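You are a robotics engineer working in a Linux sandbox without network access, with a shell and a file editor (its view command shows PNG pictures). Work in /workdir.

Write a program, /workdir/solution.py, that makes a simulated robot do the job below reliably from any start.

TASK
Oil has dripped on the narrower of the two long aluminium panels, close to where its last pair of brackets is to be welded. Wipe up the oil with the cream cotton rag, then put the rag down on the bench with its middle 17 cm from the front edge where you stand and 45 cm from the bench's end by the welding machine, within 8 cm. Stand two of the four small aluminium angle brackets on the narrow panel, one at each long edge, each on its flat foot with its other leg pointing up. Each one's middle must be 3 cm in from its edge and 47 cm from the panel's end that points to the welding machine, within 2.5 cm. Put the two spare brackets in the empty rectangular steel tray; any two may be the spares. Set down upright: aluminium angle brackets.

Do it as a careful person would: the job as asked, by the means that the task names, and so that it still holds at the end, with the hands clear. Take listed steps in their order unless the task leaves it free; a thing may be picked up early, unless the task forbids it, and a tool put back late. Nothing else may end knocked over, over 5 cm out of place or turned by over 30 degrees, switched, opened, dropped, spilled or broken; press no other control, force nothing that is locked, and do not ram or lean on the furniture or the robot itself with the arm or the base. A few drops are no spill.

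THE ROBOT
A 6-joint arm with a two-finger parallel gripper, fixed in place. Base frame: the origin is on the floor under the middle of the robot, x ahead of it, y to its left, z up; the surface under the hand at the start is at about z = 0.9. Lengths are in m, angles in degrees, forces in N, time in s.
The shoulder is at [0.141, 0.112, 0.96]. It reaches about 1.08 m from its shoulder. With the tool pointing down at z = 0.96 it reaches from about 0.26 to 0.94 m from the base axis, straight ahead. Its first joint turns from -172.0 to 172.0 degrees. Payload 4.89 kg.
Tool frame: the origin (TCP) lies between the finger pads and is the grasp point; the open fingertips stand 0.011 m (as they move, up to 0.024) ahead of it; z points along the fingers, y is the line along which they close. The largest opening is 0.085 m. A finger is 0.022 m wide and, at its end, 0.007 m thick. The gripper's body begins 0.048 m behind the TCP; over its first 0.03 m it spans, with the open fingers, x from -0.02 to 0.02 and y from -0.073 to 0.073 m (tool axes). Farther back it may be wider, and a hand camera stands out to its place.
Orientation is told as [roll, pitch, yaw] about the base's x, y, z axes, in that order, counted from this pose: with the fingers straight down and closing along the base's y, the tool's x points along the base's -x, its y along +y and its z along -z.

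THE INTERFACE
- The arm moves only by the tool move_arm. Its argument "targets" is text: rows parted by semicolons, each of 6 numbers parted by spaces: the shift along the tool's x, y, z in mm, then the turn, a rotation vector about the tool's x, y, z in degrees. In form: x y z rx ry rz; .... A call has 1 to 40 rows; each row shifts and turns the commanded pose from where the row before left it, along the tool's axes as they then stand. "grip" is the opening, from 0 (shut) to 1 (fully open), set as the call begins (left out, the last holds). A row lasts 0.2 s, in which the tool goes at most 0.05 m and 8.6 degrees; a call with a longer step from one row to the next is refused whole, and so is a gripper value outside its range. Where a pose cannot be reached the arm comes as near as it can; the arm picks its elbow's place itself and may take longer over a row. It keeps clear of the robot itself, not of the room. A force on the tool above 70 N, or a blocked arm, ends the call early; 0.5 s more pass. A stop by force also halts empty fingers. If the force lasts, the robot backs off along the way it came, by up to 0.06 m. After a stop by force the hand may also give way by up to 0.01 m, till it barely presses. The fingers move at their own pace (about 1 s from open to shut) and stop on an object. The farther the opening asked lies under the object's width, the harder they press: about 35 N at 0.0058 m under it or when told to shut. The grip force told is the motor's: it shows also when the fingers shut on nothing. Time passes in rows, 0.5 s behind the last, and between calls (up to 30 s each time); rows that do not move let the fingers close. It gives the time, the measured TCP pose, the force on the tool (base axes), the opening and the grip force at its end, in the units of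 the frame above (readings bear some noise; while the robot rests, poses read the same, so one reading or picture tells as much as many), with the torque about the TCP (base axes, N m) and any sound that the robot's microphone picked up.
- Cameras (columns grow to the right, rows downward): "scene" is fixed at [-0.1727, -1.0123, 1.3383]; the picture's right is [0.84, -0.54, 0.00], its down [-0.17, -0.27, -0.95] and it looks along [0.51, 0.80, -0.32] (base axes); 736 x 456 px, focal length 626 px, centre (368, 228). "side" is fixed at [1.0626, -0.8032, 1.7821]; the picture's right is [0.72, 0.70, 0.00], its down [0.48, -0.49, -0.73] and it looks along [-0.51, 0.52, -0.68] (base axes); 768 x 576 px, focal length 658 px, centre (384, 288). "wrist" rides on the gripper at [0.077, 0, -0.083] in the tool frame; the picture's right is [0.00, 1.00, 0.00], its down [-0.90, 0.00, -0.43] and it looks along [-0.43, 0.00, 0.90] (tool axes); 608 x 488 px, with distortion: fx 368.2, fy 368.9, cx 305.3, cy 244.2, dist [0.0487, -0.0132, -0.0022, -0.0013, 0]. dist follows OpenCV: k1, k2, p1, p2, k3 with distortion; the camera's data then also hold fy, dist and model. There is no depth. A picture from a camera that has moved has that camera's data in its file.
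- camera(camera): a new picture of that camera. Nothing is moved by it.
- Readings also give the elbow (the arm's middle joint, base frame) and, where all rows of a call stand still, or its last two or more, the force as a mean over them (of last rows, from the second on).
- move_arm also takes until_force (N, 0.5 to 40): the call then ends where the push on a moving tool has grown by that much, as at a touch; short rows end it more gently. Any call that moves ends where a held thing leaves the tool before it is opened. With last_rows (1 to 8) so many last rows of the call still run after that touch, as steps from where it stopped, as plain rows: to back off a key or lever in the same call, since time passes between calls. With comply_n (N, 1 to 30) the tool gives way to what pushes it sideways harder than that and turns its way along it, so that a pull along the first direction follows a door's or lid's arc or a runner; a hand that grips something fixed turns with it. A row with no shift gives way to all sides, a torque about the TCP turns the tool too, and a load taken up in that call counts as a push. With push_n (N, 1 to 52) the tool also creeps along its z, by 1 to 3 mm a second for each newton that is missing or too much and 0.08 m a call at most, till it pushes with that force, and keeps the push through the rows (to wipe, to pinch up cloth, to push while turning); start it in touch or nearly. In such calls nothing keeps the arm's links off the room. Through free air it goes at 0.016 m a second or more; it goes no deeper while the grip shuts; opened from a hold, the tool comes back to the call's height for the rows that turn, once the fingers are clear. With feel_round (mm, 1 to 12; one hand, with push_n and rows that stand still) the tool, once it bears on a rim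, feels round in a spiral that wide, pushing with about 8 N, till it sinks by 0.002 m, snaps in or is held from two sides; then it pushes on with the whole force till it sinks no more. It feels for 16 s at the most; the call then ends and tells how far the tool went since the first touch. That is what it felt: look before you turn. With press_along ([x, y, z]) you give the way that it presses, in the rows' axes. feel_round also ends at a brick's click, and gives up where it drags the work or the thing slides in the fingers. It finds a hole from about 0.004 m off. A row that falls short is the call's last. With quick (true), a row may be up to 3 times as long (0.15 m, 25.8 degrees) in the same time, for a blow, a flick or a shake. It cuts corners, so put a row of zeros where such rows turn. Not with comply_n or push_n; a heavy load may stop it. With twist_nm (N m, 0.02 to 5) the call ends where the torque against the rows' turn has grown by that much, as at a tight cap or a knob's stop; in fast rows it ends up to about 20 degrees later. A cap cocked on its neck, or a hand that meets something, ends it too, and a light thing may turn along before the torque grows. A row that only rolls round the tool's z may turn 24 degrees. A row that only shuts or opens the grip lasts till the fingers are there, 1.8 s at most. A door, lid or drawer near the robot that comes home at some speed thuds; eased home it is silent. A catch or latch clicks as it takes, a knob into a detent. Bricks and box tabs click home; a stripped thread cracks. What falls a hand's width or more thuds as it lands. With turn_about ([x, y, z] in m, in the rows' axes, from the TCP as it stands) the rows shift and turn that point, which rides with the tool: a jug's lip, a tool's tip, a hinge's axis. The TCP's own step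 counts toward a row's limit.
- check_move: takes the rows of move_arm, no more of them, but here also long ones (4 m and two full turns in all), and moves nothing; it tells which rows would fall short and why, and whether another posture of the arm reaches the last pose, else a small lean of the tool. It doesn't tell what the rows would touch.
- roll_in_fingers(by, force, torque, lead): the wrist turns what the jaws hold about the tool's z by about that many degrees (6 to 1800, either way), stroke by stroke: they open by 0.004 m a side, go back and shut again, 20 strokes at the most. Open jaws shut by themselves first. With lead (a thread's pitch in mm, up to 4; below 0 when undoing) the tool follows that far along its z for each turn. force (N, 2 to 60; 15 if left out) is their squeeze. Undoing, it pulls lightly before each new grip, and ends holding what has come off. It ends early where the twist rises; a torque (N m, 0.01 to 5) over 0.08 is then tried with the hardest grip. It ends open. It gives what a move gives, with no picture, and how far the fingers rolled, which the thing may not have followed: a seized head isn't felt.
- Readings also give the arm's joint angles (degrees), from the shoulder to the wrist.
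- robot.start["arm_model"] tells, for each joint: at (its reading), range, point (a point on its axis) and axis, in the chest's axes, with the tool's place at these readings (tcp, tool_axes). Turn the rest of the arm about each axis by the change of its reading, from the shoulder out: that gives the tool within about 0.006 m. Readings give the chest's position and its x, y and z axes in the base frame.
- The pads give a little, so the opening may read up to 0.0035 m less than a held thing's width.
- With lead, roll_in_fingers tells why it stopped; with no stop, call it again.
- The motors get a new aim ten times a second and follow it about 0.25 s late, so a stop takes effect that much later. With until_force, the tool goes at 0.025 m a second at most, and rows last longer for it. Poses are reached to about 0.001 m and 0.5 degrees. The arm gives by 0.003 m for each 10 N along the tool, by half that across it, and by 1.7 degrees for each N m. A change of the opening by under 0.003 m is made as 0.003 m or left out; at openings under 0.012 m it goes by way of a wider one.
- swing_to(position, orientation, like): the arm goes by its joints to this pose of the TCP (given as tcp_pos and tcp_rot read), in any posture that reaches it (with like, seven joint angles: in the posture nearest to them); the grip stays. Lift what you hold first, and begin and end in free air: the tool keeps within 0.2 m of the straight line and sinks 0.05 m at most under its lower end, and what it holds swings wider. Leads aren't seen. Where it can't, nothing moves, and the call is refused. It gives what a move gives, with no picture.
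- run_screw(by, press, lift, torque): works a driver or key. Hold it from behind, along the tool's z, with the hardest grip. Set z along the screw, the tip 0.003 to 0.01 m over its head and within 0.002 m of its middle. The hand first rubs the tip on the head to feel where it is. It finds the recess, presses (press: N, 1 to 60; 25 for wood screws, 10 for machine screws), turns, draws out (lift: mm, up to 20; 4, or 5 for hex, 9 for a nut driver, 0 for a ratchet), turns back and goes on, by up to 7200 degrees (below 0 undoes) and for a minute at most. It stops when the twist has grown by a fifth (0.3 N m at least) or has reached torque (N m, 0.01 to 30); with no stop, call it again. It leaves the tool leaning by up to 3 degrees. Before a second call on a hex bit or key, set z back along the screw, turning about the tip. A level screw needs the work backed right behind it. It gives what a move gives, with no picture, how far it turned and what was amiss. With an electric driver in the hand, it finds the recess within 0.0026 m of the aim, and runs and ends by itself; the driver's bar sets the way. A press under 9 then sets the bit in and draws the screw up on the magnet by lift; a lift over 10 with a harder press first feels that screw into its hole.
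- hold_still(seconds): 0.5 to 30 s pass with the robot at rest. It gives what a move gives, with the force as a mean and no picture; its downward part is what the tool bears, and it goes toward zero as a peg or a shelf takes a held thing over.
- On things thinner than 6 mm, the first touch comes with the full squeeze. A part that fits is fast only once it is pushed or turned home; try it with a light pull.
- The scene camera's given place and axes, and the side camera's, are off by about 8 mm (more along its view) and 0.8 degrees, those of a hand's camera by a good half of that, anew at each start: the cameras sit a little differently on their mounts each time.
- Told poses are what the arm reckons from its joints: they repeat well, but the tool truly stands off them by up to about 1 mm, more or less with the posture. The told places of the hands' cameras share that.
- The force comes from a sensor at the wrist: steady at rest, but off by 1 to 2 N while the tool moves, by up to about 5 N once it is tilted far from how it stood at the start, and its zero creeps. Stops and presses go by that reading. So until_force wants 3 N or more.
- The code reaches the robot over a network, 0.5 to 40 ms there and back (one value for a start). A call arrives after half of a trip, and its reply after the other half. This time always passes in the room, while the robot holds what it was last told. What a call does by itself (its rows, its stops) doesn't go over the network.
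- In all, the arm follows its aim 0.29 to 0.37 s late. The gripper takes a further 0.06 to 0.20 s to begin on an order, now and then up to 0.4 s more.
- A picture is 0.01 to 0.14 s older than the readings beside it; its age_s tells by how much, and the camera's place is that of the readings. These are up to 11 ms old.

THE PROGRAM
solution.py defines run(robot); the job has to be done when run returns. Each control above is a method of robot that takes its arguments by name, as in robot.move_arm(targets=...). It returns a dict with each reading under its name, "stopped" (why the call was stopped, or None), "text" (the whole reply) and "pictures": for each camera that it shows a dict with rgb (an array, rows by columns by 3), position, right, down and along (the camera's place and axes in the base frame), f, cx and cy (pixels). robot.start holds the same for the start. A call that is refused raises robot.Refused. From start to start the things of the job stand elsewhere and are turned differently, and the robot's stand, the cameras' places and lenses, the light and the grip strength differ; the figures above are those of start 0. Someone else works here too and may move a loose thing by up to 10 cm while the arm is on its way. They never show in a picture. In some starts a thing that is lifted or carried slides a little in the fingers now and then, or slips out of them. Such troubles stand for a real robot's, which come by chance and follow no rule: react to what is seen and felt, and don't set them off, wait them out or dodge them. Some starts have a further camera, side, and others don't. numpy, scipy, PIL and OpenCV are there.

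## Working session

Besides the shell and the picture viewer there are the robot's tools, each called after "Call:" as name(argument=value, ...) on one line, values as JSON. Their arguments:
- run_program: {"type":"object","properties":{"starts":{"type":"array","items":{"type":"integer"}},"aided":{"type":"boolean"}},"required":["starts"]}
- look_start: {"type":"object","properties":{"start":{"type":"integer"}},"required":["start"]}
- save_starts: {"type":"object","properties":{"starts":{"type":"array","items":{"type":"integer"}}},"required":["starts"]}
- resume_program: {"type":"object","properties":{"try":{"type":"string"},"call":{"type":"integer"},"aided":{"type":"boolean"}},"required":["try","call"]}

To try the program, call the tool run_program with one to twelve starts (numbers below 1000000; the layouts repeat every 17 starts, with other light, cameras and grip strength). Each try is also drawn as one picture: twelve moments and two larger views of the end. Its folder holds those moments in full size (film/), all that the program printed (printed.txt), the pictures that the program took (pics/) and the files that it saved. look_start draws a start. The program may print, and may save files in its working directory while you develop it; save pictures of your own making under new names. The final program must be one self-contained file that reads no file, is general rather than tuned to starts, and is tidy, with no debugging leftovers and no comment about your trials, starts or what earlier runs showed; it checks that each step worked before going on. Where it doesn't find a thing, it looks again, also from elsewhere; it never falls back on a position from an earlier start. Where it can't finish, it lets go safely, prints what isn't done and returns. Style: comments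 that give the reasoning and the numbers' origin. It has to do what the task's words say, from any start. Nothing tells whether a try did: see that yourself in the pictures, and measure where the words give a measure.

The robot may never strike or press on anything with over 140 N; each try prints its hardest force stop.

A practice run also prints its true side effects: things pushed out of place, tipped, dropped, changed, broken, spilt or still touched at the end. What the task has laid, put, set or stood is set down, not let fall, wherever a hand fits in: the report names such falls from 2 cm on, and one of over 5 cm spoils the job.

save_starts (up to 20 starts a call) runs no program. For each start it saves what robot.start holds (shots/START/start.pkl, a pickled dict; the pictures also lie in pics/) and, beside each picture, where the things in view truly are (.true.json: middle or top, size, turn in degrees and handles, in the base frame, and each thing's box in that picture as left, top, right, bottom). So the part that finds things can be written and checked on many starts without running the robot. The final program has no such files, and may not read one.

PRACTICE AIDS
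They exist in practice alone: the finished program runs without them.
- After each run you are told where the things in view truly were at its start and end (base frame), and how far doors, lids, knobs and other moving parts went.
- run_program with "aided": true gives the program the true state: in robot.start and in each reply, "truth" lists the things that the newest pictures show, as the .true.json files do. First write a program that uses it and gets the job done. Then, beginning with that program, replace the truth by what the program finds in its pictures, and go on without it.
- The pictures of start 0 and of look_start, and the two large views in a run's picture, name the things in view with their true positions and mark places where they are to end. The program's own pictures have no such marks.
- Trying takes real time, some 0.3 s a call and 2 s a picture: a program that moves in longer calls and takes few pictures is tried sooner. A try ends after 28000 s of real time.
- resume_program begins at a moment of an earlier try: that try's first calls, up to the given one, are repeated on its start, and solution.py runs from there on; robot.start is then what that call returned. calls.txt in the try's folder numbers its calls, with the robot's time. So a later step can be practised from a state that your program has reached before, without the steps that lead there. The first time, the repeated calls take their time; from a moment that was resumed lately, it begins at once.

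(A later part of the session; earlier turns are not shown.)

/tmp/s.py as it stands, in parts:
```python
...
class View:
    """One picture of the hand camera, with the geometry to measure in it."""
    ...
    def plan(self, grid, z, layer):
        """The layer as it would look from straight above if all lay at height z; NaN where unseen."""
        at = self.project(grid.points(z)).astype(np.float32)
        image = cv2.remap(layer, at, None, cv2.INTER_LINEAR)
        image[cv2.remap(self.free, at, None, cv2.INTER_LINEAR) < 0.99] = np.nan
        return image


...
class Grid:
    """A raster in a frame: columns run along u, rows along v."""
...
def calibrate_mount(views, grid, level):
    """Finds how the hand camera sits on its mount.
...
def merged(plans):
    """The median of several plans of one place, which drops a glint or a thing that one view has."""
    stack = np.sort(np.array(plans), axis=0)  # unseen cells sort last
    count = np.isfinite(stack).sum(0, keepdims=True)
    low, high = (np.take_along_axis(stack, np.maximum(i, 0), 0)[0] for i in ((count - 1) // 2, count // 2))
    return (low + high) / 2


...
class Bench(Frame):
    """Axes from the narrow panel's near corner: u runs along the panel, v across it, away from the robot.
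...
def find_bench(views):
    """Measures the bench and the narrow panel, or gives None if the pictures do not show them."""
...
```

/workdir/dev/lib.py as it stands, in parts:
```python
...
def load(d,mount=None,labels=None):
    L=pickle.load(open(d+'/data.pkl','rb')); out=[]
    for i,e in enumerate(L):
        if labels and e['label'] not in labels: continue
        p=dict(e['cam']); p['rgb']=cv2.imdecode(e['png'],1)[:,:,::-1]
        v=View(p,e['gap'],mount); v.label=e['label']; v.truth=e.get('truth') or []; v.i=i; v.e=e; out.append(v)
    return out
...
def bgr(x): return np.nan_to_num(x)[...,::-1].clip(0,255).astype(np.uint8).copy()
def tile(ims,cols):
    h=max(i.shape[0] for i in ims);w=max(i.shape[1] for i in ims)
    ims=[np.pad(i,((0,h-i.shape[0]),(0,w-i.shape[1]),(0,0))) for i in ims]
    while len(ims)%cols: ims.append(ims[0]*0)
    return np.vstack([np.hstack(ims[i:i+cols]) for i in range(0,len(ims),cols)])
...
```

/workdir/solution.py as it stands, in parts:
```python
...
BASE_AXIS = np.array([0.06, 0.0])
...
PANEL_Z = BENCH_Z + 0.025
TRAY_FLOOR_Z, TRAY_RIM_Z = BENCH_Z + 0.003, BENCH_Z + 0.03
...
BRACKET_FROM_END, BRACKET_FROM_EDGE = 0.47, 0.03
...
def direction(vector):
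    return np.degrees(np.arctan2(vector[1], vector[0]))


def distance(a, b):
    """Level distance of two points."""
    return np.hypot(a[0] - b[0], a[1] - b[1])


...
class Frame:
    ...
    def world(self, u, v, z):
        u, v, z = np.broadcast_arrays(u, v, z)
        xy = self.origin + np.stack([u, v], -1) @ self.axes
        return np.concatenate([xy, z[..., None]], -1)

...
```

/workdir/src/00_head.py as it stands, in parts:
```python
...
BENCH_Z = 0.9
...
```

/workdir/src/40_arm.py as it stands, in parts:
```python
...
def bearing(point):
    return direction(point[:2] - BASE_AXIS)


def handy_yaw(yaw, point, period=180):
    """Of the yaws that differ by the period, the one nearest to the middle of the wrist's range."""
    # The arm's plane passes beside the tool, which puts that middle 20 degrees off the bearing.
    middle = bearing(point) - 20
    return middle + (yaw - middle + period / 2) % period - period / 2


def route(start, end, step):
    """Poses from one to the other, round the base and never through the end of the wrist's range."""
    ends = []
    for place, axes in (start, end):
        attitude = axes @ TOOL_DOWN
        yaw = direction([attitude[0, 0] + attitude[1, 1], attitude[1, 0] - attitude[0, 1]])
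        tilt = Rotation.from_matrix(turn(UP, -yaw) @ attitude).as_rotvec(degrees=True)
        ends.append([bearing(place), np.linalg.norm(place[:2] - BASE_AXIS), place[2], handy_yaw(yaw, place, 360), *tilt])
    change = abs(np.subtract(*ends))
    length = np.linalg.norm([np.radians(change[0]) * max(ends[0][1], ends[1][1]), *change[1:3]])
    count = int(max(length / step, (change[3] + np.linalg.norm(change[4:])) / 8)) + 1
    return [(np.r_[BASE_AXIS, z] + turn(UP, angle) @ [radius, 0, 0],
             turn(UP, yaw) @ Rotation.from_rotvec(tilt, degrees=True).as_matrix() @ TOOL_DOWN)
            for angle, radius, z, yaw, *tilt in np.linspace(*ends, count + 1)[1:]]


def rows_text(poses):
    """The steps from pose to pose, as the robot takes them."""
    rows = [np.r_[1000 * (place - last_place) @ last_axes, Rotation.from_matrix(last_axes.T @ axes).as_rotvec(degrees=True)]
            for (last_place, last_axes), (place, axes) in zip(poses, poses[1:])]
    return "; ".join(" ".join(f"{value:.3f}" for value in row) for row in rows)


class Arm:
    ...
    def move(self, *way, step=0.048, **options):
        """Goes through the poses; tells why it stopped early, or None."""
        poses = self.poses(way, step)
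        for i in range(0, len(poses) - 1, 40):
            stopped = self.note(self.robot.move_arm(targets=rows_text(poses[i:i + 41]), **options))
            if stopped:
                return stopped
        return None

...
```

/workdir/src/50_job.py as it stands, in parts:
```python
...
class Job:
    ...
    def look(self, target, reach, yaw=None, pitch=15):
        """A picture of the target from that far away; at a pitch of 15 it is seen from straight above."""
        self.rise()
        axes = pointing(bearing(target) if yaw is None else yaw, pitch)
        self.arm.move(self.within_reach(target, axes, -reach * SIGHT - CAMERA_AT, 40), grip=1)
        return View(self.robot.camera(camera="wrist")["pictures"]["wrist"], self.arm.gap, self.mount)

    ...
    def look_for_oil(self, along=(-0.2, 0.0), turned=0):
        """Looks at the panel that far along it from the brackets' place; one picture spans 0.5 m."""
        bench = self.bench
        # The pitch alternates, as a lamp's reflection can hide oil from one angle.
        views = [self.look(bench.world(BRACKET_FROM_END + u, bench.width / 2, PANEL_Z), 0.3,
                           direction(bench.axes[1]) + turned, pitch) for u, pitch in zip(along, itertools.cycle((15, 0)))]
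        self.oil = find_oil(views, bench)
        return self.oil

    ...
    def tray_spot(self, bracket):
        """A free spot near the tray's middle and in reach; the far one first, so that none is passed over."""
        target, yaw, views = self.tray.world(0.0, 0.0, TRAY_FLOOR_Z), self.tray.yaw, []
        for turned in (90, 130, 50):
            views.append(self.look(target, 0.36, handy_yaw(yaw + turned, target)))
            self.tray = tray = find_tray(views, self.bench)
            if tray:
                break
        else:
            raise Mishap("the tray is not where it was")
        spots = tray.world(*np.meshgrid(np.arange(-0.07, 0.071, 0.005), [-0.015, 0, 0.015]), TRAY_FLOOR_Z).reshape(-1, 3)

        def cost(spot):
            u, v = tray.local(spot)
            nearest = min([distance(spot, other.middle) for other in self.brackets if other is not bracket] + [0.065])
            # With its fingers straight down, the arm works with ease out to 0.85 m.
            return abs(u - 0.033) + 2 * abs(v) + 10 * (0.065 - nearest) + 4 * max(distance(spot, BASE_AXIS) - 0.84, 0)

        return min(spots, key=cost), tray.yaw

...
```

```bash
cd /workdir && cat src/*.py > solution.py && python -m pyflakes solution.py; python -m pycodestyle --max-line-length=120 solution.py | head -40; awk 'length>120{print FILENAME": "FNR": "length}' src/*.py; grep -n -B3 -A3 '^# ------' solution.py | head -80; python - <<'E'
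import ast,re
s=open('/workdir/solution.py').read(); t=ast.parse(s)
names=set()
for n in ast.walk(t):
    if isinstance(n,(ast.FunctionDef,ast.ClassDef)): names.add(n.name)
    if isinstance(n,ast.Name) and isinstance(n.ctx,ast.Store): names.add(n.id)
    if isinstance(n,ast.Attribute) and isinstance(n.ctx,ast.Store): names.add(n.attr)
print([n for n in names if len(re.findall(r'\b'+re.escape(n)+r'\b',s))<2])
E
```

```text
src/40_arm.py: 36: 121
src/40_arm.py: 47: 124
src/50_job.py: 134: 122
src/50_job.py: 436: 121
49-    return np.hypot(a[0] - b[0], a[1] - b[1])
50-
51-
52:# ---------------------------------------------------------------- pictures
53-
54-class View:
55-    """One picture of the hand camera, with the geometry to measure in it."""
--
232-    return i + float(np.clip(0.5 * (right - left) / max(2 * middle - left - right, 1e-9), -0.5, 0.5))
233-
234-
235:# ---------------------------------------------------------------- bench and panel
236-
237-def merged(plans):
238-    """The median of several plans of one place, which drops a glint or a thing that one view has."""
--
328-                 grid.v[front] - near_v, bench_end)
329-
330-
331:# ---------------------------------------------------------------- oil, rag and tray
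332-
333-def disc(radius):
334-    return cv2.getStructuringElement(cv2.MORPH_ELLIPSE, (2 * radius + 1,) * 2)
--
412-    if best < 0.42 ** 4:
413-        return None
414-    return Frame(tray.origin, tray.axes * np.sign((tray.origin - BASE_AXIS) @ tray.axes[0]))
415:# ---------------------------------------------------------------- brackets
416-
417-# A bracket's own axes start in the middle of its 50 x 25 x 27 mm box: x runs along it, y toward
418-# the leg, z up the leg. Foot and leg are 3 mm plates; the leg ends in a round bead of 6 mm.
--
654-    return sorted(fits, key=lambda fit: -fit.evidence)
655-
656-
657:# ---------------------------------------------------------------- the arm
658-
659-TOOL_DOWN = np.diag([-1.0, 1.0, -1.0])
660-UP = np.array([0.0, 0.0, 1.0])
--
743-        return np.r_[self.place[:2], z], self.axes
744-
745-
746:# ---------------------------------------------------------------- the job
747-
748-CLEAR_Z = 1.01  # at this height the fingertips pass over all that lies on the bench
749-RAG_CLEAR_Z = 1.13  # pinched in its middle, the 0.22 m rag hangs 0.16 m below the fingertips
[]
python3.13: No module named pyflakes
python3.13: No module named pycodestyle
```

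View /workdir/runs/022_start36/film.png

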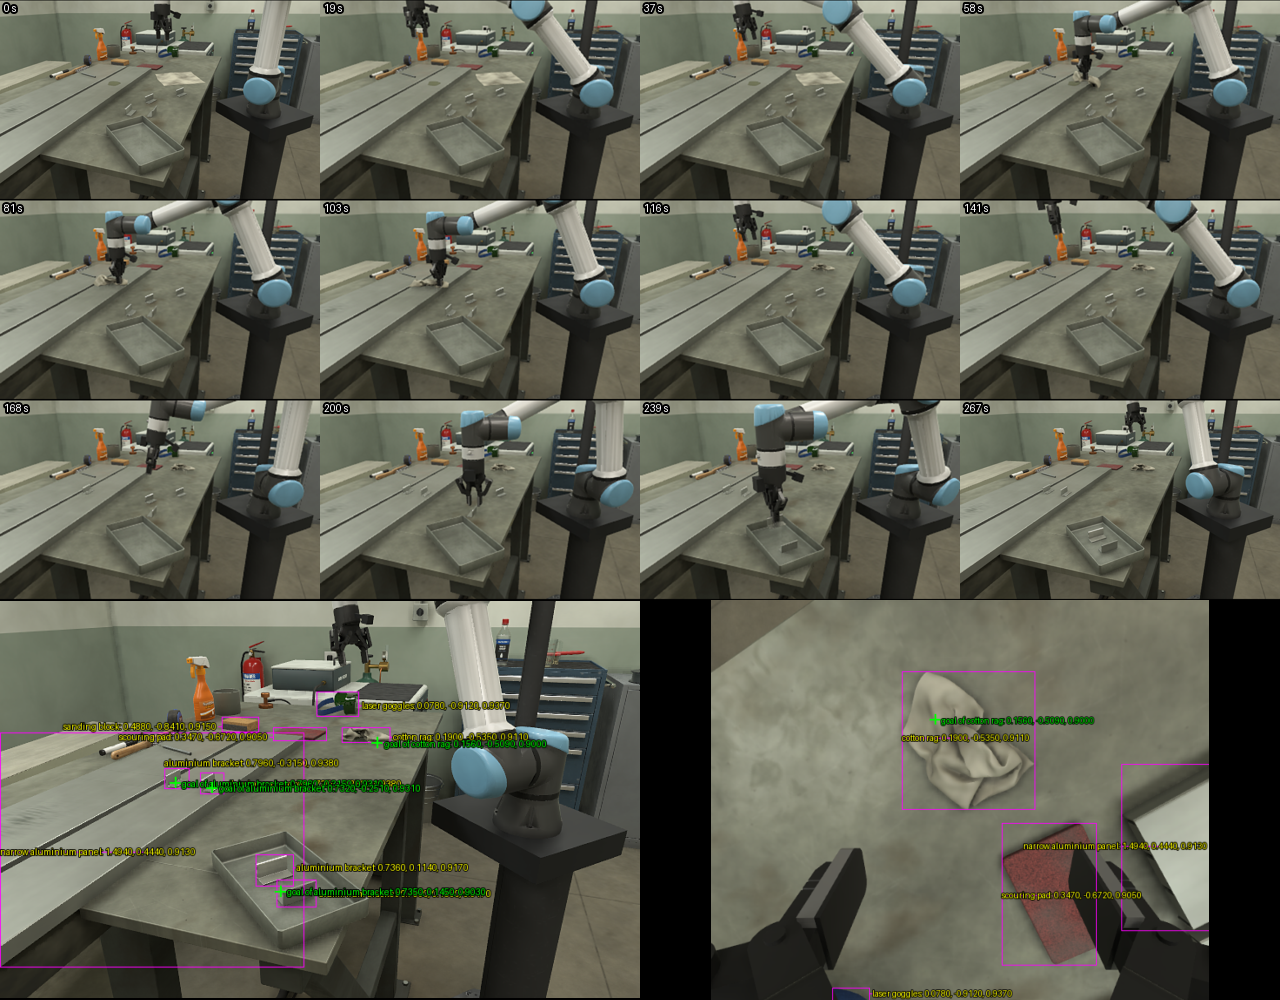

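```bash
cd /workdir && python - <<'E'
def rep(p,old,new):
    s=open(p).read(); assert s.count(old)==1,(p,old); open(p,'w').write(s.replace(old,new))
s=open('src/30_bracket.py').read(); open('src/30_bracket.py','w').write('\n\n'+s.lstrip('\n'))
rep('src/40_arm.py','''        ends.append([bearing(place), np.linalg.norm(place[:2] - BASE_AXIS), place[2], handy_yaw(yaw, place, 360), *tilt])
    change = abs(np.subtract(*ends))
    length = np.linalg.norm([np.radians(change[0]) * max(ends[0][1], ends[1][1]), *change[1:3]])
    count =''','''        ends.append([bearing(place), distance(place, BASE_AXIS), place[2], handy_yaw(yaw, place, 360), *tilt])
    change = abs(np.subtract(*ends))
    length = np.linalg.norm([np.radians(change[0]) * max(ends[0][1], ends[1][1]), *change[1:3]])
    # A row may turn by 8.6 degrees.
    count =''')
rep('src/40_arm.py','''    rows = [np.r_[1000 * (place - last_place) @ last_axes, Rotation.from_matrix(last_axes.T @ axes).as_rotvec(degrees=True)]
''','''    rows = [np.r_[1000 * (place - last_place) @ last_axes,
                  Rotation.from_matrix(last_axes.T @ axes).as_rotvec(degrees=True)]
''')
rep('src/40_arm.py','''        """Goes through the poses; tells why it stopped early, or None."""
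        poses = self.poses(way, step)
''','''        """Goes through the poses; tells why it stopped early, or None. A call takes 40 rows of under 0.05 m."""
        poses = self.poses(way, step)
''')
rep('src/50_job.py','''        bench = self.bench
        # The pitch alternates, as a lamp's reflection can hide oil from one angle.
        views = [self.look(bench.world(BRACKET_FROM_END + u, bench.width / 2, PANEL_Z), 0.3,
                           direction(bench.axes[1]) + turned, pitch) for u, pitch in zip(along, itertools.cycle((15, 0)))]
''','''        bench, yaw = self.bench, direction(self.bench.axes[1]) + turned
        # The pitch alternates, as a lamp's reflection can hide oil from one angle.
        views = [self.look(bench.world(BRACKET_FROM_END + u, bench.width / 2, PANEL_Z), 0.3, yaw, pitch)
                 for u, pitch in zip(along, itertools.cycle((15, 0)))]
''')
rep('src/50_job.py','''        spots = tray.world(*np.meshgrid(np.arange(-0.07, 0.071, 0.005), [-0.015, 0, 0.015]), TRAY_FLOOR_Z).reshape(-1, 3)
''','''        # These leave the open fingers clear of its walls.
        spots = [tray.world(u, v, TRAY_FLOOR_Z) for v in (-0.015, 0, 0.015) for u in np.arange(-0.07, 0.071, 0.005)]
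''')
E
cat src/*.py > solution.py; awk 'length>120{print FNR": "length}' solution.py; grep -n -i -E 'trial|start [0-9]|run [0-9]|debug|truth|pickle|open\(|todo|earlier|tried' solution.py; python -c "
import solution; print('ok')"; grep -n ' $' solution.py | head; rm -rf __pycache__; ls
```

```text
609:    tried = []
612:                   for other in tried):
613:            tried.append(fit)
614:        if len(tried) == 8:
616:    return max((fit for fit in tried if fit.refine(views).evidence > 0.54), key=lambda fit: fit.score, default=None)
ok
dev
pics
runs
shots
solution.py
src
start0
tab.py
```

Call:
run_program(starts=[102,103,104,105,106,107,108,109,110,111,112,113], aided=false)

```text
start 102: the program ran to its end; ended at 238 s after 209 calls; force stops 0; side effects: none; picture: runs/023_start102/film.png
truly, at the start (base frame, m): cotton rag middle [0.306, -0.377, 0.901], its own corners [[0.221, -0.242, 0.901], [0.171, -0.454, 0.901], [0.384, -0.506, 0.901], [0.435, -0.294, 0.901]], 100% lying open; front strip on the welding bench top [0.339, -0.297, 0.9], turned -135.0 degrees; aluminium bracket middle [0.697, -0.021, 0.913], turned -135.0 degrees; narrow aluminium panel middle [1.494, 0.444, 0.913], turned -135.0 degrees; aluminium bracket middle [0.597, -0.107, 0.913], turned -155.0 degrees; aluminium bracket middle [0.552, 0.016, 0.913], turned 154.0 degrees; steel tray top [0.851, 0.068, 0.903], turned 31.0 degrees; aluminium bracket middle [0.494, -0.177, 0.913], turned -119.0 degrees; scouring pad middle [0.346, -0.672, 0.905], turned -50.0 degrees
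truly, at the end (base frame, m): cotton rag middle [0.163, -0.522, 0.91], its own corners [[0.199, -0.43, 0.906], [0.153, -0.485, 0.902], [0.206, -0.594, 0.902], [0.203, -0.504, 0.902]], 33% lying open; front strip on the welding bench top [0.339, -0.297, 0.9], turned -135.0 degrees; aluminium bracket middle [0.797, -0.314, 0.938], turned -135.0 degrees; narrow aluminium panel middle [1.494, 0.444, 0.913], turned -135.0 degrees; aluminium bracket middle [0.734, -0.253, 0.938], turned -135.0 degrees; aluminium bracket middle [0.883, 0.083, 0.917], turned 121.0 degrees; steel tray top [0.851, 0.068, 0.903], turned 31.0 degrees; aluminium bracket middle [0.822, 0.051, 0.917], turned -59.0 degrees; scouring pad middle [0.346, -0.672, 0.905], turned -50.0 degrees; laser goggles middle [0.078, -0.912, 0.937], turned -105.0 degrees
The job is done.

start 103: the program ran to its end; ended at 240 s after 205 calls; force stops 0; side effects: none; picture: runs/023_start103/film.png
truly, at the start (base frame, m): cotton rag middle [0.306, -0.377, 0.901], its own corners [[0.221, -0.242, 0.901], [0.171, -0.454, 0.901], [0.384, -0.506, 0.901], [0.435, -0.294, 0.901]], 100% lying open; front strip on the welding bench top [0.339, -0.297, 0.9], turned -135.0 degrees; aluminium bracket middle [0.665, -0.139, 0.913], turned -135.0 degrees; narrow aluminium panel middle [1.494, 0.444, 0.913], turned -135.0 degrees; aluminium bracket middle [0.511, -0.109, 0.913], turned -155.0 degrees; aluminium bracket middle [0.555, 0.011, 0.913], turned -39.0 degrees; steel tray top [0.687, 0.079, 0.903], turned 126.0 degrees; aluminium bracket middle [0.453, -0.061, 0.913], turned 118.0 degrees; steel tray middle [0.687, 0.079, 0.915], turned 126.0 degrees
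truly, at the end (base frame, m): cotton rag middle [0.156, -0.535, 0.912], its own corners [[0.15, -0.45, 0.902], [0.136, -0.497, 0.903], [0.173, -0.58, 0.901], [0.187, -0.519, 0.902]], 27% lying open; front strip on the welding bench top [0.339, -0.297, 0.9], turned -135.0 degrees; aluminium bracket middle [0.795, -0.314, 0.938], turned -135.0 degrees; narrow aluminium panel middle [1.494, 0.444, 0.913], turned -135.0 degrees; aluminium bracket middle [0.734, -0.253, 0.938], turned -135.0 degrees; aluminium bracket middle [0.708, 0.052, 0.917], turned 35.0 degrees; steel tray top [0.687, 0.079, 0.903], turned 126.0 degrees; aluminium bracket middle [0.67, 0.106, 0.917], turned -145.0 degrees; scouring pad middle [0.347, -0.672, 0.905], turned -50.0 degrees; laser goggles middle [0.078, -0.912, 0.937], turned -105.0 degrees
The job is done.

start 104: the program ran to its end; ended at 232 s after 207 calls; force stops 0; side effects: none; picture: runs/023_start104/film.png
truly, at the start (base frame, m): cotton rag middle [0.306, -0.377, 0.901], its own corners [[0.221, -0.242, 0.901], [0.171, -0.454, 0.901], [0.384, -0.506, 0.901], [0.435, -0.294, 0.901]], 100% lying open; front strip on the welding bench top [0.339, -0.297, 0.9], turned -135.0 degrees; aluminium bracket middle [0.689, -0.075, 0.913], turned -135.0 degrees; narrow aluminium panel middle [1.494, 0.444, 0.913], turned -135.0 degrees; aluminium bracket middle [0.576, -0.143, 0.913], turned -155.0 degrees; aluminium bracket middle [0.623, -0.027, 0.913], turned 48.0 degrees; steel tray top [0.735, 0.145, 0.903], turned -85.0 degrees; aluminium bracket middle [0.423, -0.151, 0.913], turned -160.0 degrees; steel tray middle [0.735, 0.145, 0.915], turned -85.0 degrees
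truly, at the end (base frame, m): cotton rag middle [0.161, -0.527, 0.914], its own corners [[0.165, -0.468, 0.902], [0.145, -0.487, 0.902], [0.176, -0.568, 0.901], [0.198, -0.506, 0.902]], 23% lying open; front strip on the welding bench top [0.339, -0.297, 0.9], turned -135.0 degrees; aluminium bracket middle [0.795, -0.316, 0.938], turned -135.0 degrees; narrow aluminium panel middle [1.494, 0.444, 0.913], turned -135.0 degrees; aluminium bracket middle [0.734, -0.253, 0.938], turned -135.0 degrees; aluminium bracket middle [0.731, 0.179, 0.917], turned 5.0 degrees; steel tray top [0.735, 0.145, 0.903], turned -85.0 degrees; aluminium bracket middle [0.739, 0.11, 0.917], turned -175.0 degrees; scouring pad middle [0.347, -0.672, 0.905], turned -50.0 degrees; laser goggles middle [0.078, -0.912, 0.937], turned -105.0 degrees
The job is done.

start 105: the program ran to its end; ended at 238 s after 208 calls; force stops 0; side effects: none; picture: runs/023_start105/film.png
truly, at the start (base frame, m): cotton rag middle [0.306, -0.377, 0.901], its own corners [[0.221, -0.242, 0.901], [0.171, -0.454, 0.901], [0.384, -0.506, 0.901], [0.435, -0.294, 0.901]], 100% lying open; front strip on the welding bench top [0.339, -0.297, 0.9], turned -135.0 degrees; aluminium bracket middle [0.693, -0.108, 0.913], turned -135.0 degrees; narrow aluminium panel middle [1.494, 0.444, 0.913], turned -135.0 degrees; aluminium bracket middle [0.618, -0.193, 0.913], turned -155.0 degrees; aluminium bracket middle [0.517, 0.048, 0.913], turned 15.0 degrees; steel tray top [0.741, 0.151, 0.903], turned 28.0 degrees; aluminium bracket middle [0.499, -0.167, 0.913], turned 61.0 degrees
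truly, at the end (base frame, m): cotton rag middle [0.147, -0.538, 0.912], its own corners [[0.144, -0.416, 0.901], [0.133, -0.504, 0.902], [0.17, -0.591, 0.902], [0.181, -0.525, 0.904]], 28% lying open; front strip on the welding bench top [0.339, -0.297, 0.9], turned -135.0 degrees; aluminium bracket middle [0.795, -0.315, 0.938], turned -135.0 degrees; narrow aluminium panel middle [1.494, 0.444, 0.913], turned -135.0 degrees; aluminium bracket middle [0.735, -0.253, 0.938], turned -135.0 degrees; aluminium bracket middle [0.773, 0.168, 0.917], turned -63.0 degrees; steel tray top [0.741, 0.151, 0.903], turned 28.0 degrees; aluminium bracket middle [0.715, 0.139, 0.917], turned 117.0 degrees; scouring pad middle [0.347, -0.672, 0.905], turned -50.0 degrees; laser goggles middle [0.078, -0.912, 0.937], turned -105.0 degrees
truly, parts that move: degreaser spray bottle trigger turns from 0 (shut) to 20 (open) degrees: -0 at the start, -0 to -0 on the way, -0 at the end
The job is done.

start 106: the program ran to its end; ended at 400 s after 369 calls; force stops 0; side effects: none; picture: runs/023_start106/film.png
truly, at the start (base frame, m): cotton rag middle [0.27, -0.342, 0.901], its own corners [[0.186, -0.207, 0.901], [0.135, -0.419, 0.901], [0.349, -0.471, 0.901], [0.4, -0.259, 0.901]], 100% lying open; front strip on the welding bench top [0.304, -0.262, 0.9], turned -135.0 degrees; aluminium bracket middle [0.649, -0.079, 0.913], turned -135.0 degrees; narrow aluminium panel middle [1.458, 0.479, 0.913], turned -135.0 degrees; aluminium bracket middle [0.532, -0.163, 0.913], turned -155.0 degrees; aluminium bracket middle [0.508, -0.013, 0.913], turned 52.0 degrees; steel tray top [0.663, 0.118, 0.903], turned 142.0 degrees; aluminium bracket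 middle [0.454, -0.227, 0.913], turned 11.0 degrees; scriber middle [0.719, -0.552, 0.929], turned -65.0 degrees
truly, at the end (base frame, m): cotton rag middle [0.108, -0.497, 0.912], its own corners [[0.109, -0.392, 0.901], [0.09, -0.464, 0.902], [0.153, -0.541, 0.905], [0.136, -0.484, 0.905]], 30% lying open; front strip on the welding bench top [0.304, -0.262, 0.9], turned -135.0 degrees; aluminium bracket middle [0.76, -0.28, 0.938], turned -135.0 degrees; narrow aluminium panel middle [1.458, 0.479, 0.913], turned -135.0 degrees; aluminium bracket middle [0.699, -0.218, 0.938], turned -135.0 degrees; aluminium bracket middle [0.69, 0.097, 0.917], turned 53.0 degrees; steel tray top [0.663, 0.118, 0.903], turned 142.0 degrees; aluminium bracket middle [0.635, 0.14, 0.917], turned -127.0 degrees; scouring pad middle [0.311, -0.636, 0.905], turned -50.0 degrees; laser goggles middle [0.043, -0.877, 0.937], turned -105.0 degrees
Looking for the brackets again: the fingers have lost their hold.
Looking for the brackets again: the fingers have lost their hold.
Looking for the brackets again: the fingers have lost their hold.
The job is done.

start 107: the program ran to its end; ended at 249 s after 205 calls; force stops 0; side effects: none; picture: runs/023_start107/film.png
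truly, at the start (base frame, m): cotton rag middle [0.306, -0.377, 0.901], its own corners [[0.221, -0.242, 0.901], [0.171, -0.454, 0.901], [0.384, -0.506, 0.901], [0.435, -0.294, 0.901]], 100% lying open; front strip on the welding bench top [0.339, -0.297, 0.9], turned -135.0 degrees; aluminium bracket middle [0.613, -0.058, 0.913], turned -135.0 degrees; narrow aluminium panel middle [1.494, 0.444, 0.913], turned -135.0 degrees; aluminium bracket middle [0.516, -0.088, 0.913], turned -155.0 degrees; aluminium bracket middle [0.545, -0.018, 0.913], turned -97.0 degrees; steel tray top [0.8, 0.118, 0.903], turned 167.0 degrees; aluminium bracket middle [0.436, -0.087, 0.913], turned 130.0 degrees; scouring pad middle [0.347, -0.672, 0.905], turned -50.0 degrees
truly, at the end (base frame, m): cotton rag middle [0.149, -0.528, 0.91], its own corners [[0.138, -0.425, 0.903], [0.154, -0.506, 0.901], [0.194, -0.608, 0.902], [0.181, -0.515, 0.901]], 32% lying open; front strip on the welding bench top [0.339, -0.297, 0.9], turned -135.0 degrees; aluminium bracket middle [0.795, -0.316, 0.938], turned -135.0 degrees; narrow aluminium panel middle [1.494, 0.444, 0.913], turned -135.0 degrees; aluminium bracket middle [0.736, -0.253, 0.938], turned -135.0 degrees; aluminium bracket middle [0.833, 0.109, 0.917], turned 77.0 degrees; steel tray top [0.8, 0.118, 0.903], turned 167.0 degrees; aluminium bracket middle [0.77, 0.124, 0.917], turned -103.0 degrees; scouring pad middle [0.347, -0.672, 0.905], turned -50.0 degrees; laser goggles middle [0.078, -0.912, 0.937], turned -105.0 degrees
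The job is done.

start 108: the program ran to its end; ended at 250 s after 235 calls; force stops 0; side effects: none; picture: runs/023_start108/film.png
truly, at the start (base frame, m): cotton rag middle [0.377, -0.377, 0.901], its own corners [[0.292, -0.242, 0.901], [0.241, -0.454, 0.901], [0.455, -0.506, 0.901], [0.506, -0.294, 0.901]], 100% lying open; front strip on the welding bench top [0.41, -0.297, 0.9], turned -135.0 degrees; aluminium bracket middle [0.765, -0.069, 0.913], turned -135.0 degrees; narrow aluminium panel middle [1.564, 0.444, 0.913], turned -135.0 degrees; aluminium bracket middle [0.637, -0.185, 0.913], turned -155.0 degrees; aluminium bracket middle [0.587, -0.062, 0.913], turned 31.0 degrees; steel tray top [0.924, 0.076, 0.903], turned 31.0 degrees; aluminium bracket middle [0.473, -0.104, 0.913], turned -138.0 degrees
truly, at the end (base frame, m): cotton rag middle [0.219, -0.53, 0.913], its own corners [[0.207, -0.415, 0.901], [0.193, -0.507, 0.901], [0.253, -0.584, 0.903], [0.263, -0.515, 0.903]], 26% lying open; front strip on the welding bench top [0.41, -0.297, 0.9], turned -135.0 degrees; aluminium bracket middle [0.866, -0.315, 0.938], turned -135.0 degrees; narrow aluminium panel middle [1.564, 0.444, 0.913], turned -135.0 degrees; aluminium bracket middle [0.803, -0.254, 0.938], turned -134.0 degrees; aluminium bracket middle [0.898, 0.062, 0.917], turned -59.0 degrees; steel tray top [0.924, 0.076, 0.903], turned 31.0 degrees; aluminium bracket middle [0.946, 0.106, 0.917], turned 121.0 degrees; scouring pad middle [0.417, -0.672, 0.905], turned -50.0 degrees; laser goggles middle [0.149, -0.912, 0.937], turned -105.0 degrees
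The job is done.

start 109: the program ran to its end; ended at 349 s after 293 calls; force stops 0; side effects: none; picture: runs/023_start109/film.png
truly, at the start (base frame, m): cotton rag middle [0.306, -0.448, 0.901], its own corners [[0.221, -0.313, 0.901], [0.171, -0.525, 0.901], [0.384, -0.577, 0.901], [0.435, -0.365, 0.901]], 100% lying open; front strip on the welding bench top [0.339, -0.368, 0.9], turned -135.0 degrees; aluminium bracket middle [0.683, -0.196, 0.913], turned -135.0 degrees; narrow aluminium panel middle [1.494, 0.373, 0.913], turned -135.0 degrees; aluminium bracket middle [0.545, -0.247, 0.913], turned -155.0 degrees; aluminium bracket middle [0.596, -0.172, 0.913], turned 15.0 degrees; steel tray top [0.718, 0.075, 0.903], turned 3.0 degrees; aluminium bracket middle [0.392, -0.211, 0.913], turned -27.0 degrees
truly, at the end (base frame, m): cotton rag middle [0.15, -0.609, 0.913], its own corners [[0.11, -0.595, 0.901], [0.12, -0.606, 0.919], [0.132, -0.644, 0.908], [0.152, -0.604, 0.901]], 19% lying open; front strip on the welding bench top [0.339, -0.368, 0.9], turned -135.0 degrees; aluminium bracket middle [0.795, -0.386, 0.938], turned 45.0 degrees; narrow aluminium panel middle [1.494, 0.373, 0.913], turned -135.0 degrees; aluminium bracket middle [0.734, -0.323, 0.938], turned 45.0 degrees; aluminium bracket middle [0.688, 0.073, 0.917], turned -87.0 degrees; steel tray top [0.718, 0.075, 0.903], turned 3.0 degrees; aluminium bracket middle [0.752, 0.079, 0.917], turned -87.0 degrees; scouring pad middle [0.347, -0.742, 0.905], turned -50.0 degrees; laser goggles middle [0.078, -0.983, 0.937], turned -105.0 degrees
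Looking for the brackets again: the fingers have lost their hold.
The job is done.

start 110: the program ran to its end; ended at 232 s after 222 calls; force stops 0; side effects: none; picture: runs/023_start110/film.png
truly, at the start (base frame, m): cotton rag middle [0.377, -0.377, 0.901], its own corners [[0.292, -0.242, 0.901], [0.241, -0.454, 0.901], [0.455, -0.506, 0.901], [0.506, -0.294, 0.901]], 100% lying open; front strip on the welding bench top [0.41, -0.297, 0.9], turned -135.0 degrees; aluminium bracket middle [0.652, -0.077, 0.913], turned -135.0 degrees; narrow aluminium panel middle [1.564, 0.444, 0.913], turned -135.0 degrees; aluminium bracket middle [0.614, -0.177, 0.913], turned -155.0 degrees; aluminium bracket middle [0.598, -0.066, 0.913], turned -137.0 degrees; steel tray top [0.828, 0.09, 0.903], turned 126.0 degrees; aluminium bracket middle [0.525, -0.054, 0.913], turned 50.0 degrees; steel tray middle [0.828, 0.09, 0.915], turned 126.0 degrees
truly, at the end (base frame, m): cotton rag middle [0.233, -0.514, 0.913], its own corners [[0.263, -0.452, 0.905], [0.196, -0.512, 0.901], [0.251, -0.578, 0.902], [0.264, -0.506, 0.902]], 27% lying open; front strip on the welding bench top [0.41, -0.297, 0.9], turned -135.0 degrees; aluminium bracket middle [0.866, -0.316, 0.938], turned -135.0 degrees; narrow aluminium panel middle [1.564, 0.444, 0.913], turned -135.0 degrees; aluminium bracket middle [0.804, -0.254, 0.938], turned -135.0 degrees; aluminium bracket middle [0.847, 0.064, 0.917], turned -143.0 degrees; steel tray top [0.828, 0.09, 0.903], turned 126.0 degrees; aluminium bracket middle [0.807, 0.117, 0.917], turned 37.0 degrees; scouring pad middle [0.417, -0.672, 0.905], turned -50.0 degrees; laser goggles middle [0.149,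 -0.912, 0.937], turned -105.0 degrees
The job is done.

start 111: the program ran to its end; ended at 243 s after 207 calls; force stops 0; side effects: none; picture: runs/023_start111/film.png
truly, at the start (base frame, m): cotton rag middle [0.27, -0.342, 0.901], its own corners [[0.186, -0.207, 0.901], [0.135, -0.419, 0.901], [0.349, -0.471, 0.901], [0.4, -0.259, 0.901]], 100% lying open; front strip on the welding bench top [0.304, -0.262, 0.9], turned -135.0 degrees; aluminium bracket middle [0.601, -0.015, 0.913], turned -135.0 degrees; narrow aluminium panel middle [1.458, 0.479, 0.913], turned -135.0 degrees; aluminium bracket middle [0.524, -0.126, 0.913], turned -155.0 degrees; aluminium bracket middle [0.494, 0.025, 0.913], turned 69.0 degrees; steel tray top [0.717, 0.212, 0.903], turned -83.0 degrees; aluminium bracket middle [0.319, -0.065, 0.913], turned -138.0 degrees
truly, at the end (base frame, m): cotton rag middle [0.121, -0.483, 0.912], its own corners [[0.088, -0.447, 0.903], [0.082, -0.526, 0.901], [0.129, -0.52, 0.902], [0.111, -0.474, 0.901]], 22% lying open; front strip on the welding bench top [0.304, -0.262, 0.9], turned -135.0 degrees; aluminium bracket middle [0.762, -0.279, 0.938], turned -135.0 degrees; narrow aluminium panel middle [1.458, 0.479, 0.913], turned -135.0 degrees; aluminium bracket middle [0.699, -0.218, 0.938], turned -135.0 degrees; aluminium bracket middle [0.713, 0.247, 0.917], turned 7.0 degrees; steel tray top [0.717, 0.212, 0.903], turned -83.0 degrees; aluminium bracket middle [0.723, 0.18, 0.917], turned -173.0 degrees; scouring pad middle [0.311, -0.636, 0.905], turned -50.0 degrees
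The job is done.

start 112: the program ran to its end; ended at 236 s after 216 calls; force stops 0; side effects: none; picture: runs/023_start112/film.png
truly, at the start (base frame, m): cotton rag middle [0.341, -0.413, 0.901], its own corners [[0.257, -0.278, 0.901], [0.206, -0.49, 0.901], [0.42, -0.542, 0.901], [0.47, -0.33, 0.901]], 100% lying open; front strip on the welding bench top [0.375, -0.332, 0.9], turned -135.0 degrees; aluminium bracket middle [0.681, -0.113, 0.913], turned -135.0 degrees; narrow aluminium panel middle [1.529, 0.408, 0.913], turned -135.0 degrees; aluminium bracket middle [0.584, -0.217, 0.913], turned -155.0 degrees; aluminium bracket middle [0.563, -0.037, 0.913], turned -161.0 degrees; steel tray top [0.771, 0.102, 0.903], turned -133.0 degrees; aluminium bracket middle [0.466, -0.081, 0.913], turned -158.0 degrees; steel tray middle [0.771, 0.102, 0.915], turned -133.0 degrees
truly, at the end (base frame, m): cotton rag middle [0.189, -0.552, 0.91], its own corners [[0.227, -0.453, 0.905], [0.148, -0.553, 0.901], [0.262, -0.575, 0.901], [0.228, -0.554, 0.902]], 29% lying open; front strip on the welding bench top [0.375, -0.332, 0.9], turned -135.0 degrees; aluminium bracket middle [0.832, -0.349, 0.938], turned -135.0 degrees; narrow aluminium panel middle [1.529, 0.408, 0.913], turned -135.0 degrees; aluminium bracket middle [0.769, -0.287, 0.938], turned -135.0 degrees; aluminium bracket middle [0.795, 0.128, 0.917], turned 137.0 degrees; steel tray top [0.771, 0.102, 0.903], turned -133.0 degrees; aluminium bracket middle [0.751, 0.078, 0.917], turned 137.0 degrees; scouring pad middle [0.382, -0.707, 0.905], turned -50.0 degrees; laser goggles middle [0.113, -0.947, 0.937], turned -105.0 degrees
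The job is done.

start 113: the program ran to its end; ended at 243 s after 210 calls; force stops 0; side effects: none; picture: runs/023_start113/film.png
truly, at the start (base frame, m): cotton rag middle [0.27, -0.412, 0.901], its own corners [[0.186, -0.277, 0.901], [0.135, -0.49, 0.901], [0.349, -0.542, 0.901], [0.4, -0.33, 0.901]], 100% lying open; front strip on the welding bench top [0.304, -0.332, 0.9], turned -135.0 degrees; aluminium bracket middle [0.692, -0.116, 0.913], turned -135.0 degrees; narrow aluminium panel middle [1.458, 0.409, 0.913], turned -135.0 degrees; aluminium bracket middle [0.559, -0.143, 0.913], turned -155.0 degrees; aluminium bracket middle [0.539, -0.057, 0.913], turned -110.0 degrees; steel tray top [0.67, 0.044, 0.903], turned 48.0 degrees; aluminium bracket middle [0.428, -0.127, 0.913], turned -167.0 degrees; steel tray middle [0.67, 0.044, 0.915], turned 48.0 degrees
truly, at the end (base frame, m): cotton rag middle [0.178, -0.506, 0.912], its own corners [[0.222, -0.436, 0.913], [0.153, -0.469, 0.901], [0.156, -0.57, 0.901], [0.21, -0.486, 0.901]], 28% lying open; front strip on the welding bench top [0.304, -0.332, 0.9], turned -135.0 degrees; aluminium bracket middle [0.76, -0.35, 0.938], turned 45.0 degrees; narrow aluminium panel middle [1.458, 0.409, 0.913], turned -135.0 degrees; aluminium bracket middle [0.697, -0.289, 0.938], turned -135.0 degrees; aluminium bracket middle [0.696, 0.068, 0.917], turned -43.0 degrees; steel tray top [0.67, 0.044, 0.903], turned 48.0 degrees; aluminium bracket middle [0.65, 0.023, 0.917], turned 139.0 degrees; scouring pad middle [0.311, -0.707, 0.905], turned -50.0 degrees
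The job is done.
```

View /workdir/runs/023_start113/film.png

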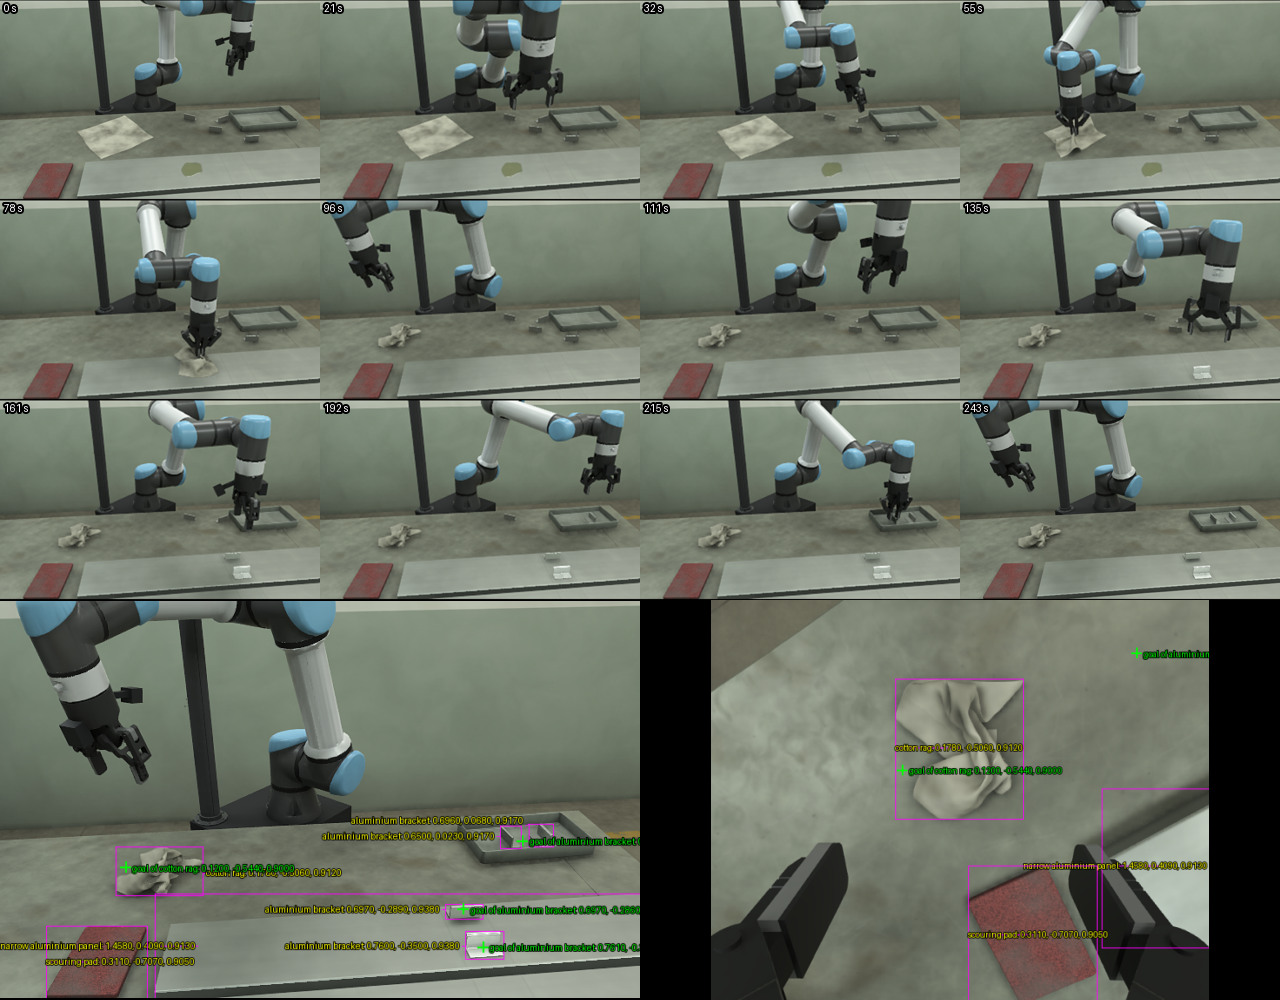

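```bash
cd /workdir; ls runs/023_start113 runs/023_start113/pics | head -80; head -c 1500 runs/023_start113/calls.txt; cat runs/023_start113/pics/$(ls runs/023_start113/pics | grep json | tail -1)
```

```text
runs/023_start113:
calls.txt
film
film.png
pics
printed.txt
solution.py

runs/023_start113/pics:
000_scene.json
000_scene.png
000_side.json
000_side.png
000_wrist.json
000_wrist.png
003_wrist.json
003_wrist.png
006_wrist.json
006_wrist.png
010_wrist.json
010_wrist.png
013_wrist.json
013_wrist.png
025_wrist.json
025_wrist.png
032_wrist.json
032_wrist.png
036_wrist.json
036_wrist.png
040_wrist.json
040_wrist.png
043_wrist.json
043_wrist.png
047_wrist.json
047_wrist.png
051_wrist.json
051_wrist.png
054_wrist.json
054_wrist.png
059_wrist.json
059_wrist.png
062_wrist.json
062_wrist.png
065_wrist.json
065_wrist.png
090_wrist.json
090_wrist.png
093_wrist.json
093_wrist.png
097_wrist.json
097_wrist.png
100_wrist.json
100_wrist.png
103_wrist.json
103_wrist.png
107_wrist.json
107_wrist.png
110_wrist.json
110_wrist.png
115_wrist.json
115_wrist.png
119_wrist.json
119_wrist.png
122_wrist.json
122_wrist.png
136_wrist.json
136_wrist.png
140_wrist.json
140_wrist.png
143_wrist.json
143_wrist.png
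147_wrist.json
147_wrist.png
160_wrist.json
160_wrist.png
164_wrist.json
164_wrist.png
167_wrist.json
167_wrist.png
170_wrist.json
1 0.1 s check_move
2 1.9 s move_arm
3 1.9 s camera
4 1.9 s check_move
5 4.1 s move_arm
6 4.1 s camera
7 4.2 s check_move
8 6.3 s move_arm
9 6.3 s camera
10 6.3 s check_move
11 8.4 s move_arm
12 8.4 s camera
13 9.0 s check_move
14 9.0 s check_move
15 9.0 s check_move
16 9.0 s check_move
17 9.0 s check_move
18 9.0 s check_move
19 9.0 s check_move
20 9.0 s check_move
21 9.0 s check_move
22 16.0 s move_arm
23 16.0 s camera
24 16.1 s check_move
25 16.1 s check_move
26 16.1 s check_move
27 16.1 s check_move
28 16.1 s check_move
29 18.7 s move_arm
30 18.7 s camera
31 18.8 s check_move
32 18.8 s check_move
33 21.0 s move_arm
34 21.0 s camera
35 21.0 s check_move
36 24.5 s move_arm
37 24.5 s camera
38 24.5 s check_move
39 26.0 s move_arm
40 26.0 s camera
41 26.1 s check_move
42 29.2 s move_arm
43 29.2 s camera
44 29.2 s check_move
45 32.3 s move_arm
46 32.3 s camera
47 32.4 s check_move
48 33.8 s move_arm
49 33.8 s camera
50 35.6 s check_move
51 35.6 s check_move
52 38.5 s move_arm
53 38.5 s camera
54 38.5 s check_move
55 40.2 s move_arm
56 40.2 s camera
57 40.2 s check_move
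58 43.3 s move_arm
59 43.3 s camera
60 45.4 s move_arm
61 48.4 s move_arm
62 55.4 s move_arm
63 57.1 s move_arm
64 57.1 s check_move
65 60.1 s move_arm
66 62.1 s move_arm
67 70.7 s move_arm
68 78.2 s move_arm
69 78.2 s check_move
70 82.8 s move_arm
71 84.6 s move_arm
72 86.2 s move_arm
73 87.3 s move_arm
74 87.3 s check_move
75 87.3 s check_move
76 90.1 s move_arm
77 90.1 s camera
78 90.2 s check_move
79 92.0 s mo{"position": [0.176, -0.5029, 1.2309], "right": [0.974, 0.2268, 0.0009], "down": [0.2228, -0.9581, 0.1799], "along": [0.0417, -0.1751, -0.9837], "f": 368.2, "cx": 305.3, "cy": 244.2, "fy": 368.9, "dist": [0.0487, -0.0132, -0.0022, -0.0013, 0], "model": "radial", "age_s": 0.047}
```

```bash
cd /workdir && cat >> dev/lib.py <<'E'
import json
def pics(d,mount=None):
    out=[]
    for f in sorted(glob.glob(d+'/pics/*_wrist.json')):
        if '/000_' in f: continue
        p=json.load(open(f)); p['rgb']=cv2.imread(f[:-5]+'.png')[:,:,::-1]; v=View(p,0.085,mount); v.n=int(f.split('/')[-1][:3]); out.append(v)
    return out
def remeasure(d):
    V=pics(d)[:12]; bench=find_bench(V[:4])
    mount=calibrate_mount(V, Grid(bench, (-0.45, 0.75), (bench.front + 0.01, -0.04), 0.002), BENCH_Z)
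    V=[View(v.picture,v.gap,mount) for v in V]
    return mount,V,find_bench(V)
E
cat > dev/t_end.py <<'E'
exec(open('/workdir/dev/lib.py').read())
for d in sys.argv[1:]:
    mount,V,b=remeasure(d); print(d,{k:np.round(v,3).tolist() if v is not None else None for k,v in vars(b).items() if k!='axes'})
    pickle.dump((mount,vars(b)),open(d+'/ctx.pkl','wb'))
E
nproc; ls -d runs/023_* | xargs -P 3 -n 4 python dev/t_end.py
```

```text
2
runs/023_start102 {'origin': [0.381, -0.564], 'width': 0.147, 'front': -0.357, 'end': -0.569}
runs/023_start103 {'origin': [0.381, -0.563], 'width': 0.147, 'front': -0.356, 'end': -0.568}
runs/023_start104 {'origin': [0.38, -0.564], 'width': 0.147, 'front': -0.357, 'end': -0.57}
runs/023_start105 {'origin': [0.381, -0.565], 'width': 0.147, 'front': -0.357, 'end': -0.567}
runs/023_start110 {'origin': [0.451, -0.566], 'width': 0.147, 'front': -0.359, 'end': -0.569}
runs/023_start111 {'origin': [0.346, -0.528], 'width': 0.148, 'front': -0.358, 'end': -0.569}
runs/023_start112 {'origin': [0.415, -0.598], 'width': 0.148, 'front': -0.357, 'end': -0.568}
runs/023_start113 {'origin': [0.345, -0.599], 'width': 0.147, 'front': -0.356, 'end': -0.506}
runs/023_start106 {'origin': [0.346, -0.529], 'width': 0.147, 'front': -0.358, 'end': -0.572}
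runs/023_start107 {'origin': [0.381, -0.565], 'width': 0.147, 'front': -0.358, 'end': -0.57}
runs/023_start108 {'origin': [0.451, -0.566], 'width': 0.147, 'front': -0.356, 'end': -0.568}
runs/023_start109 {'origin': [0.381, -0.634], 'width': 0.148, 'front': -0.358, 'end': -0.569}
```

```bash
cd /workdir && cat > dev/t_end2.py <<'E'
exec(open('/workdir/dev/lib.py').read())
ims=[]
for d in sys.argv[1:]:
    mount,b=pickle.load(open(d+'/ctx.pkl','rb')); b=Bench(**b); V=pics(d,mount)[:12]
    g=Grid(b,(-0.8,-0.2),(b.front-0.1,b.front+0.3),0.002)
    pl=merged([v.plan(g,BENCH_Z,v.tone) for v in V]); im=cv2.cvtColor(np.nan_to_num((pl-4)*170).clip(0,255).astype(np.uint8),cv2.COLOR_GRAY2BGR)
    cv2.line(im,(int((b.end+0.8)/.002),0),(int((b.end+0.8)/.002),30),(0,0,255))
    ims+=[bgr(V[4].rgb),cv2.resize(im,None,fx=2,fy=2)]
cv2.imwrite('/tmp/a.jpg',tile(ims,2))
E
python dev/t_end2.py runs/023_start113 runs/023_start106
```

```text
(no output)
```

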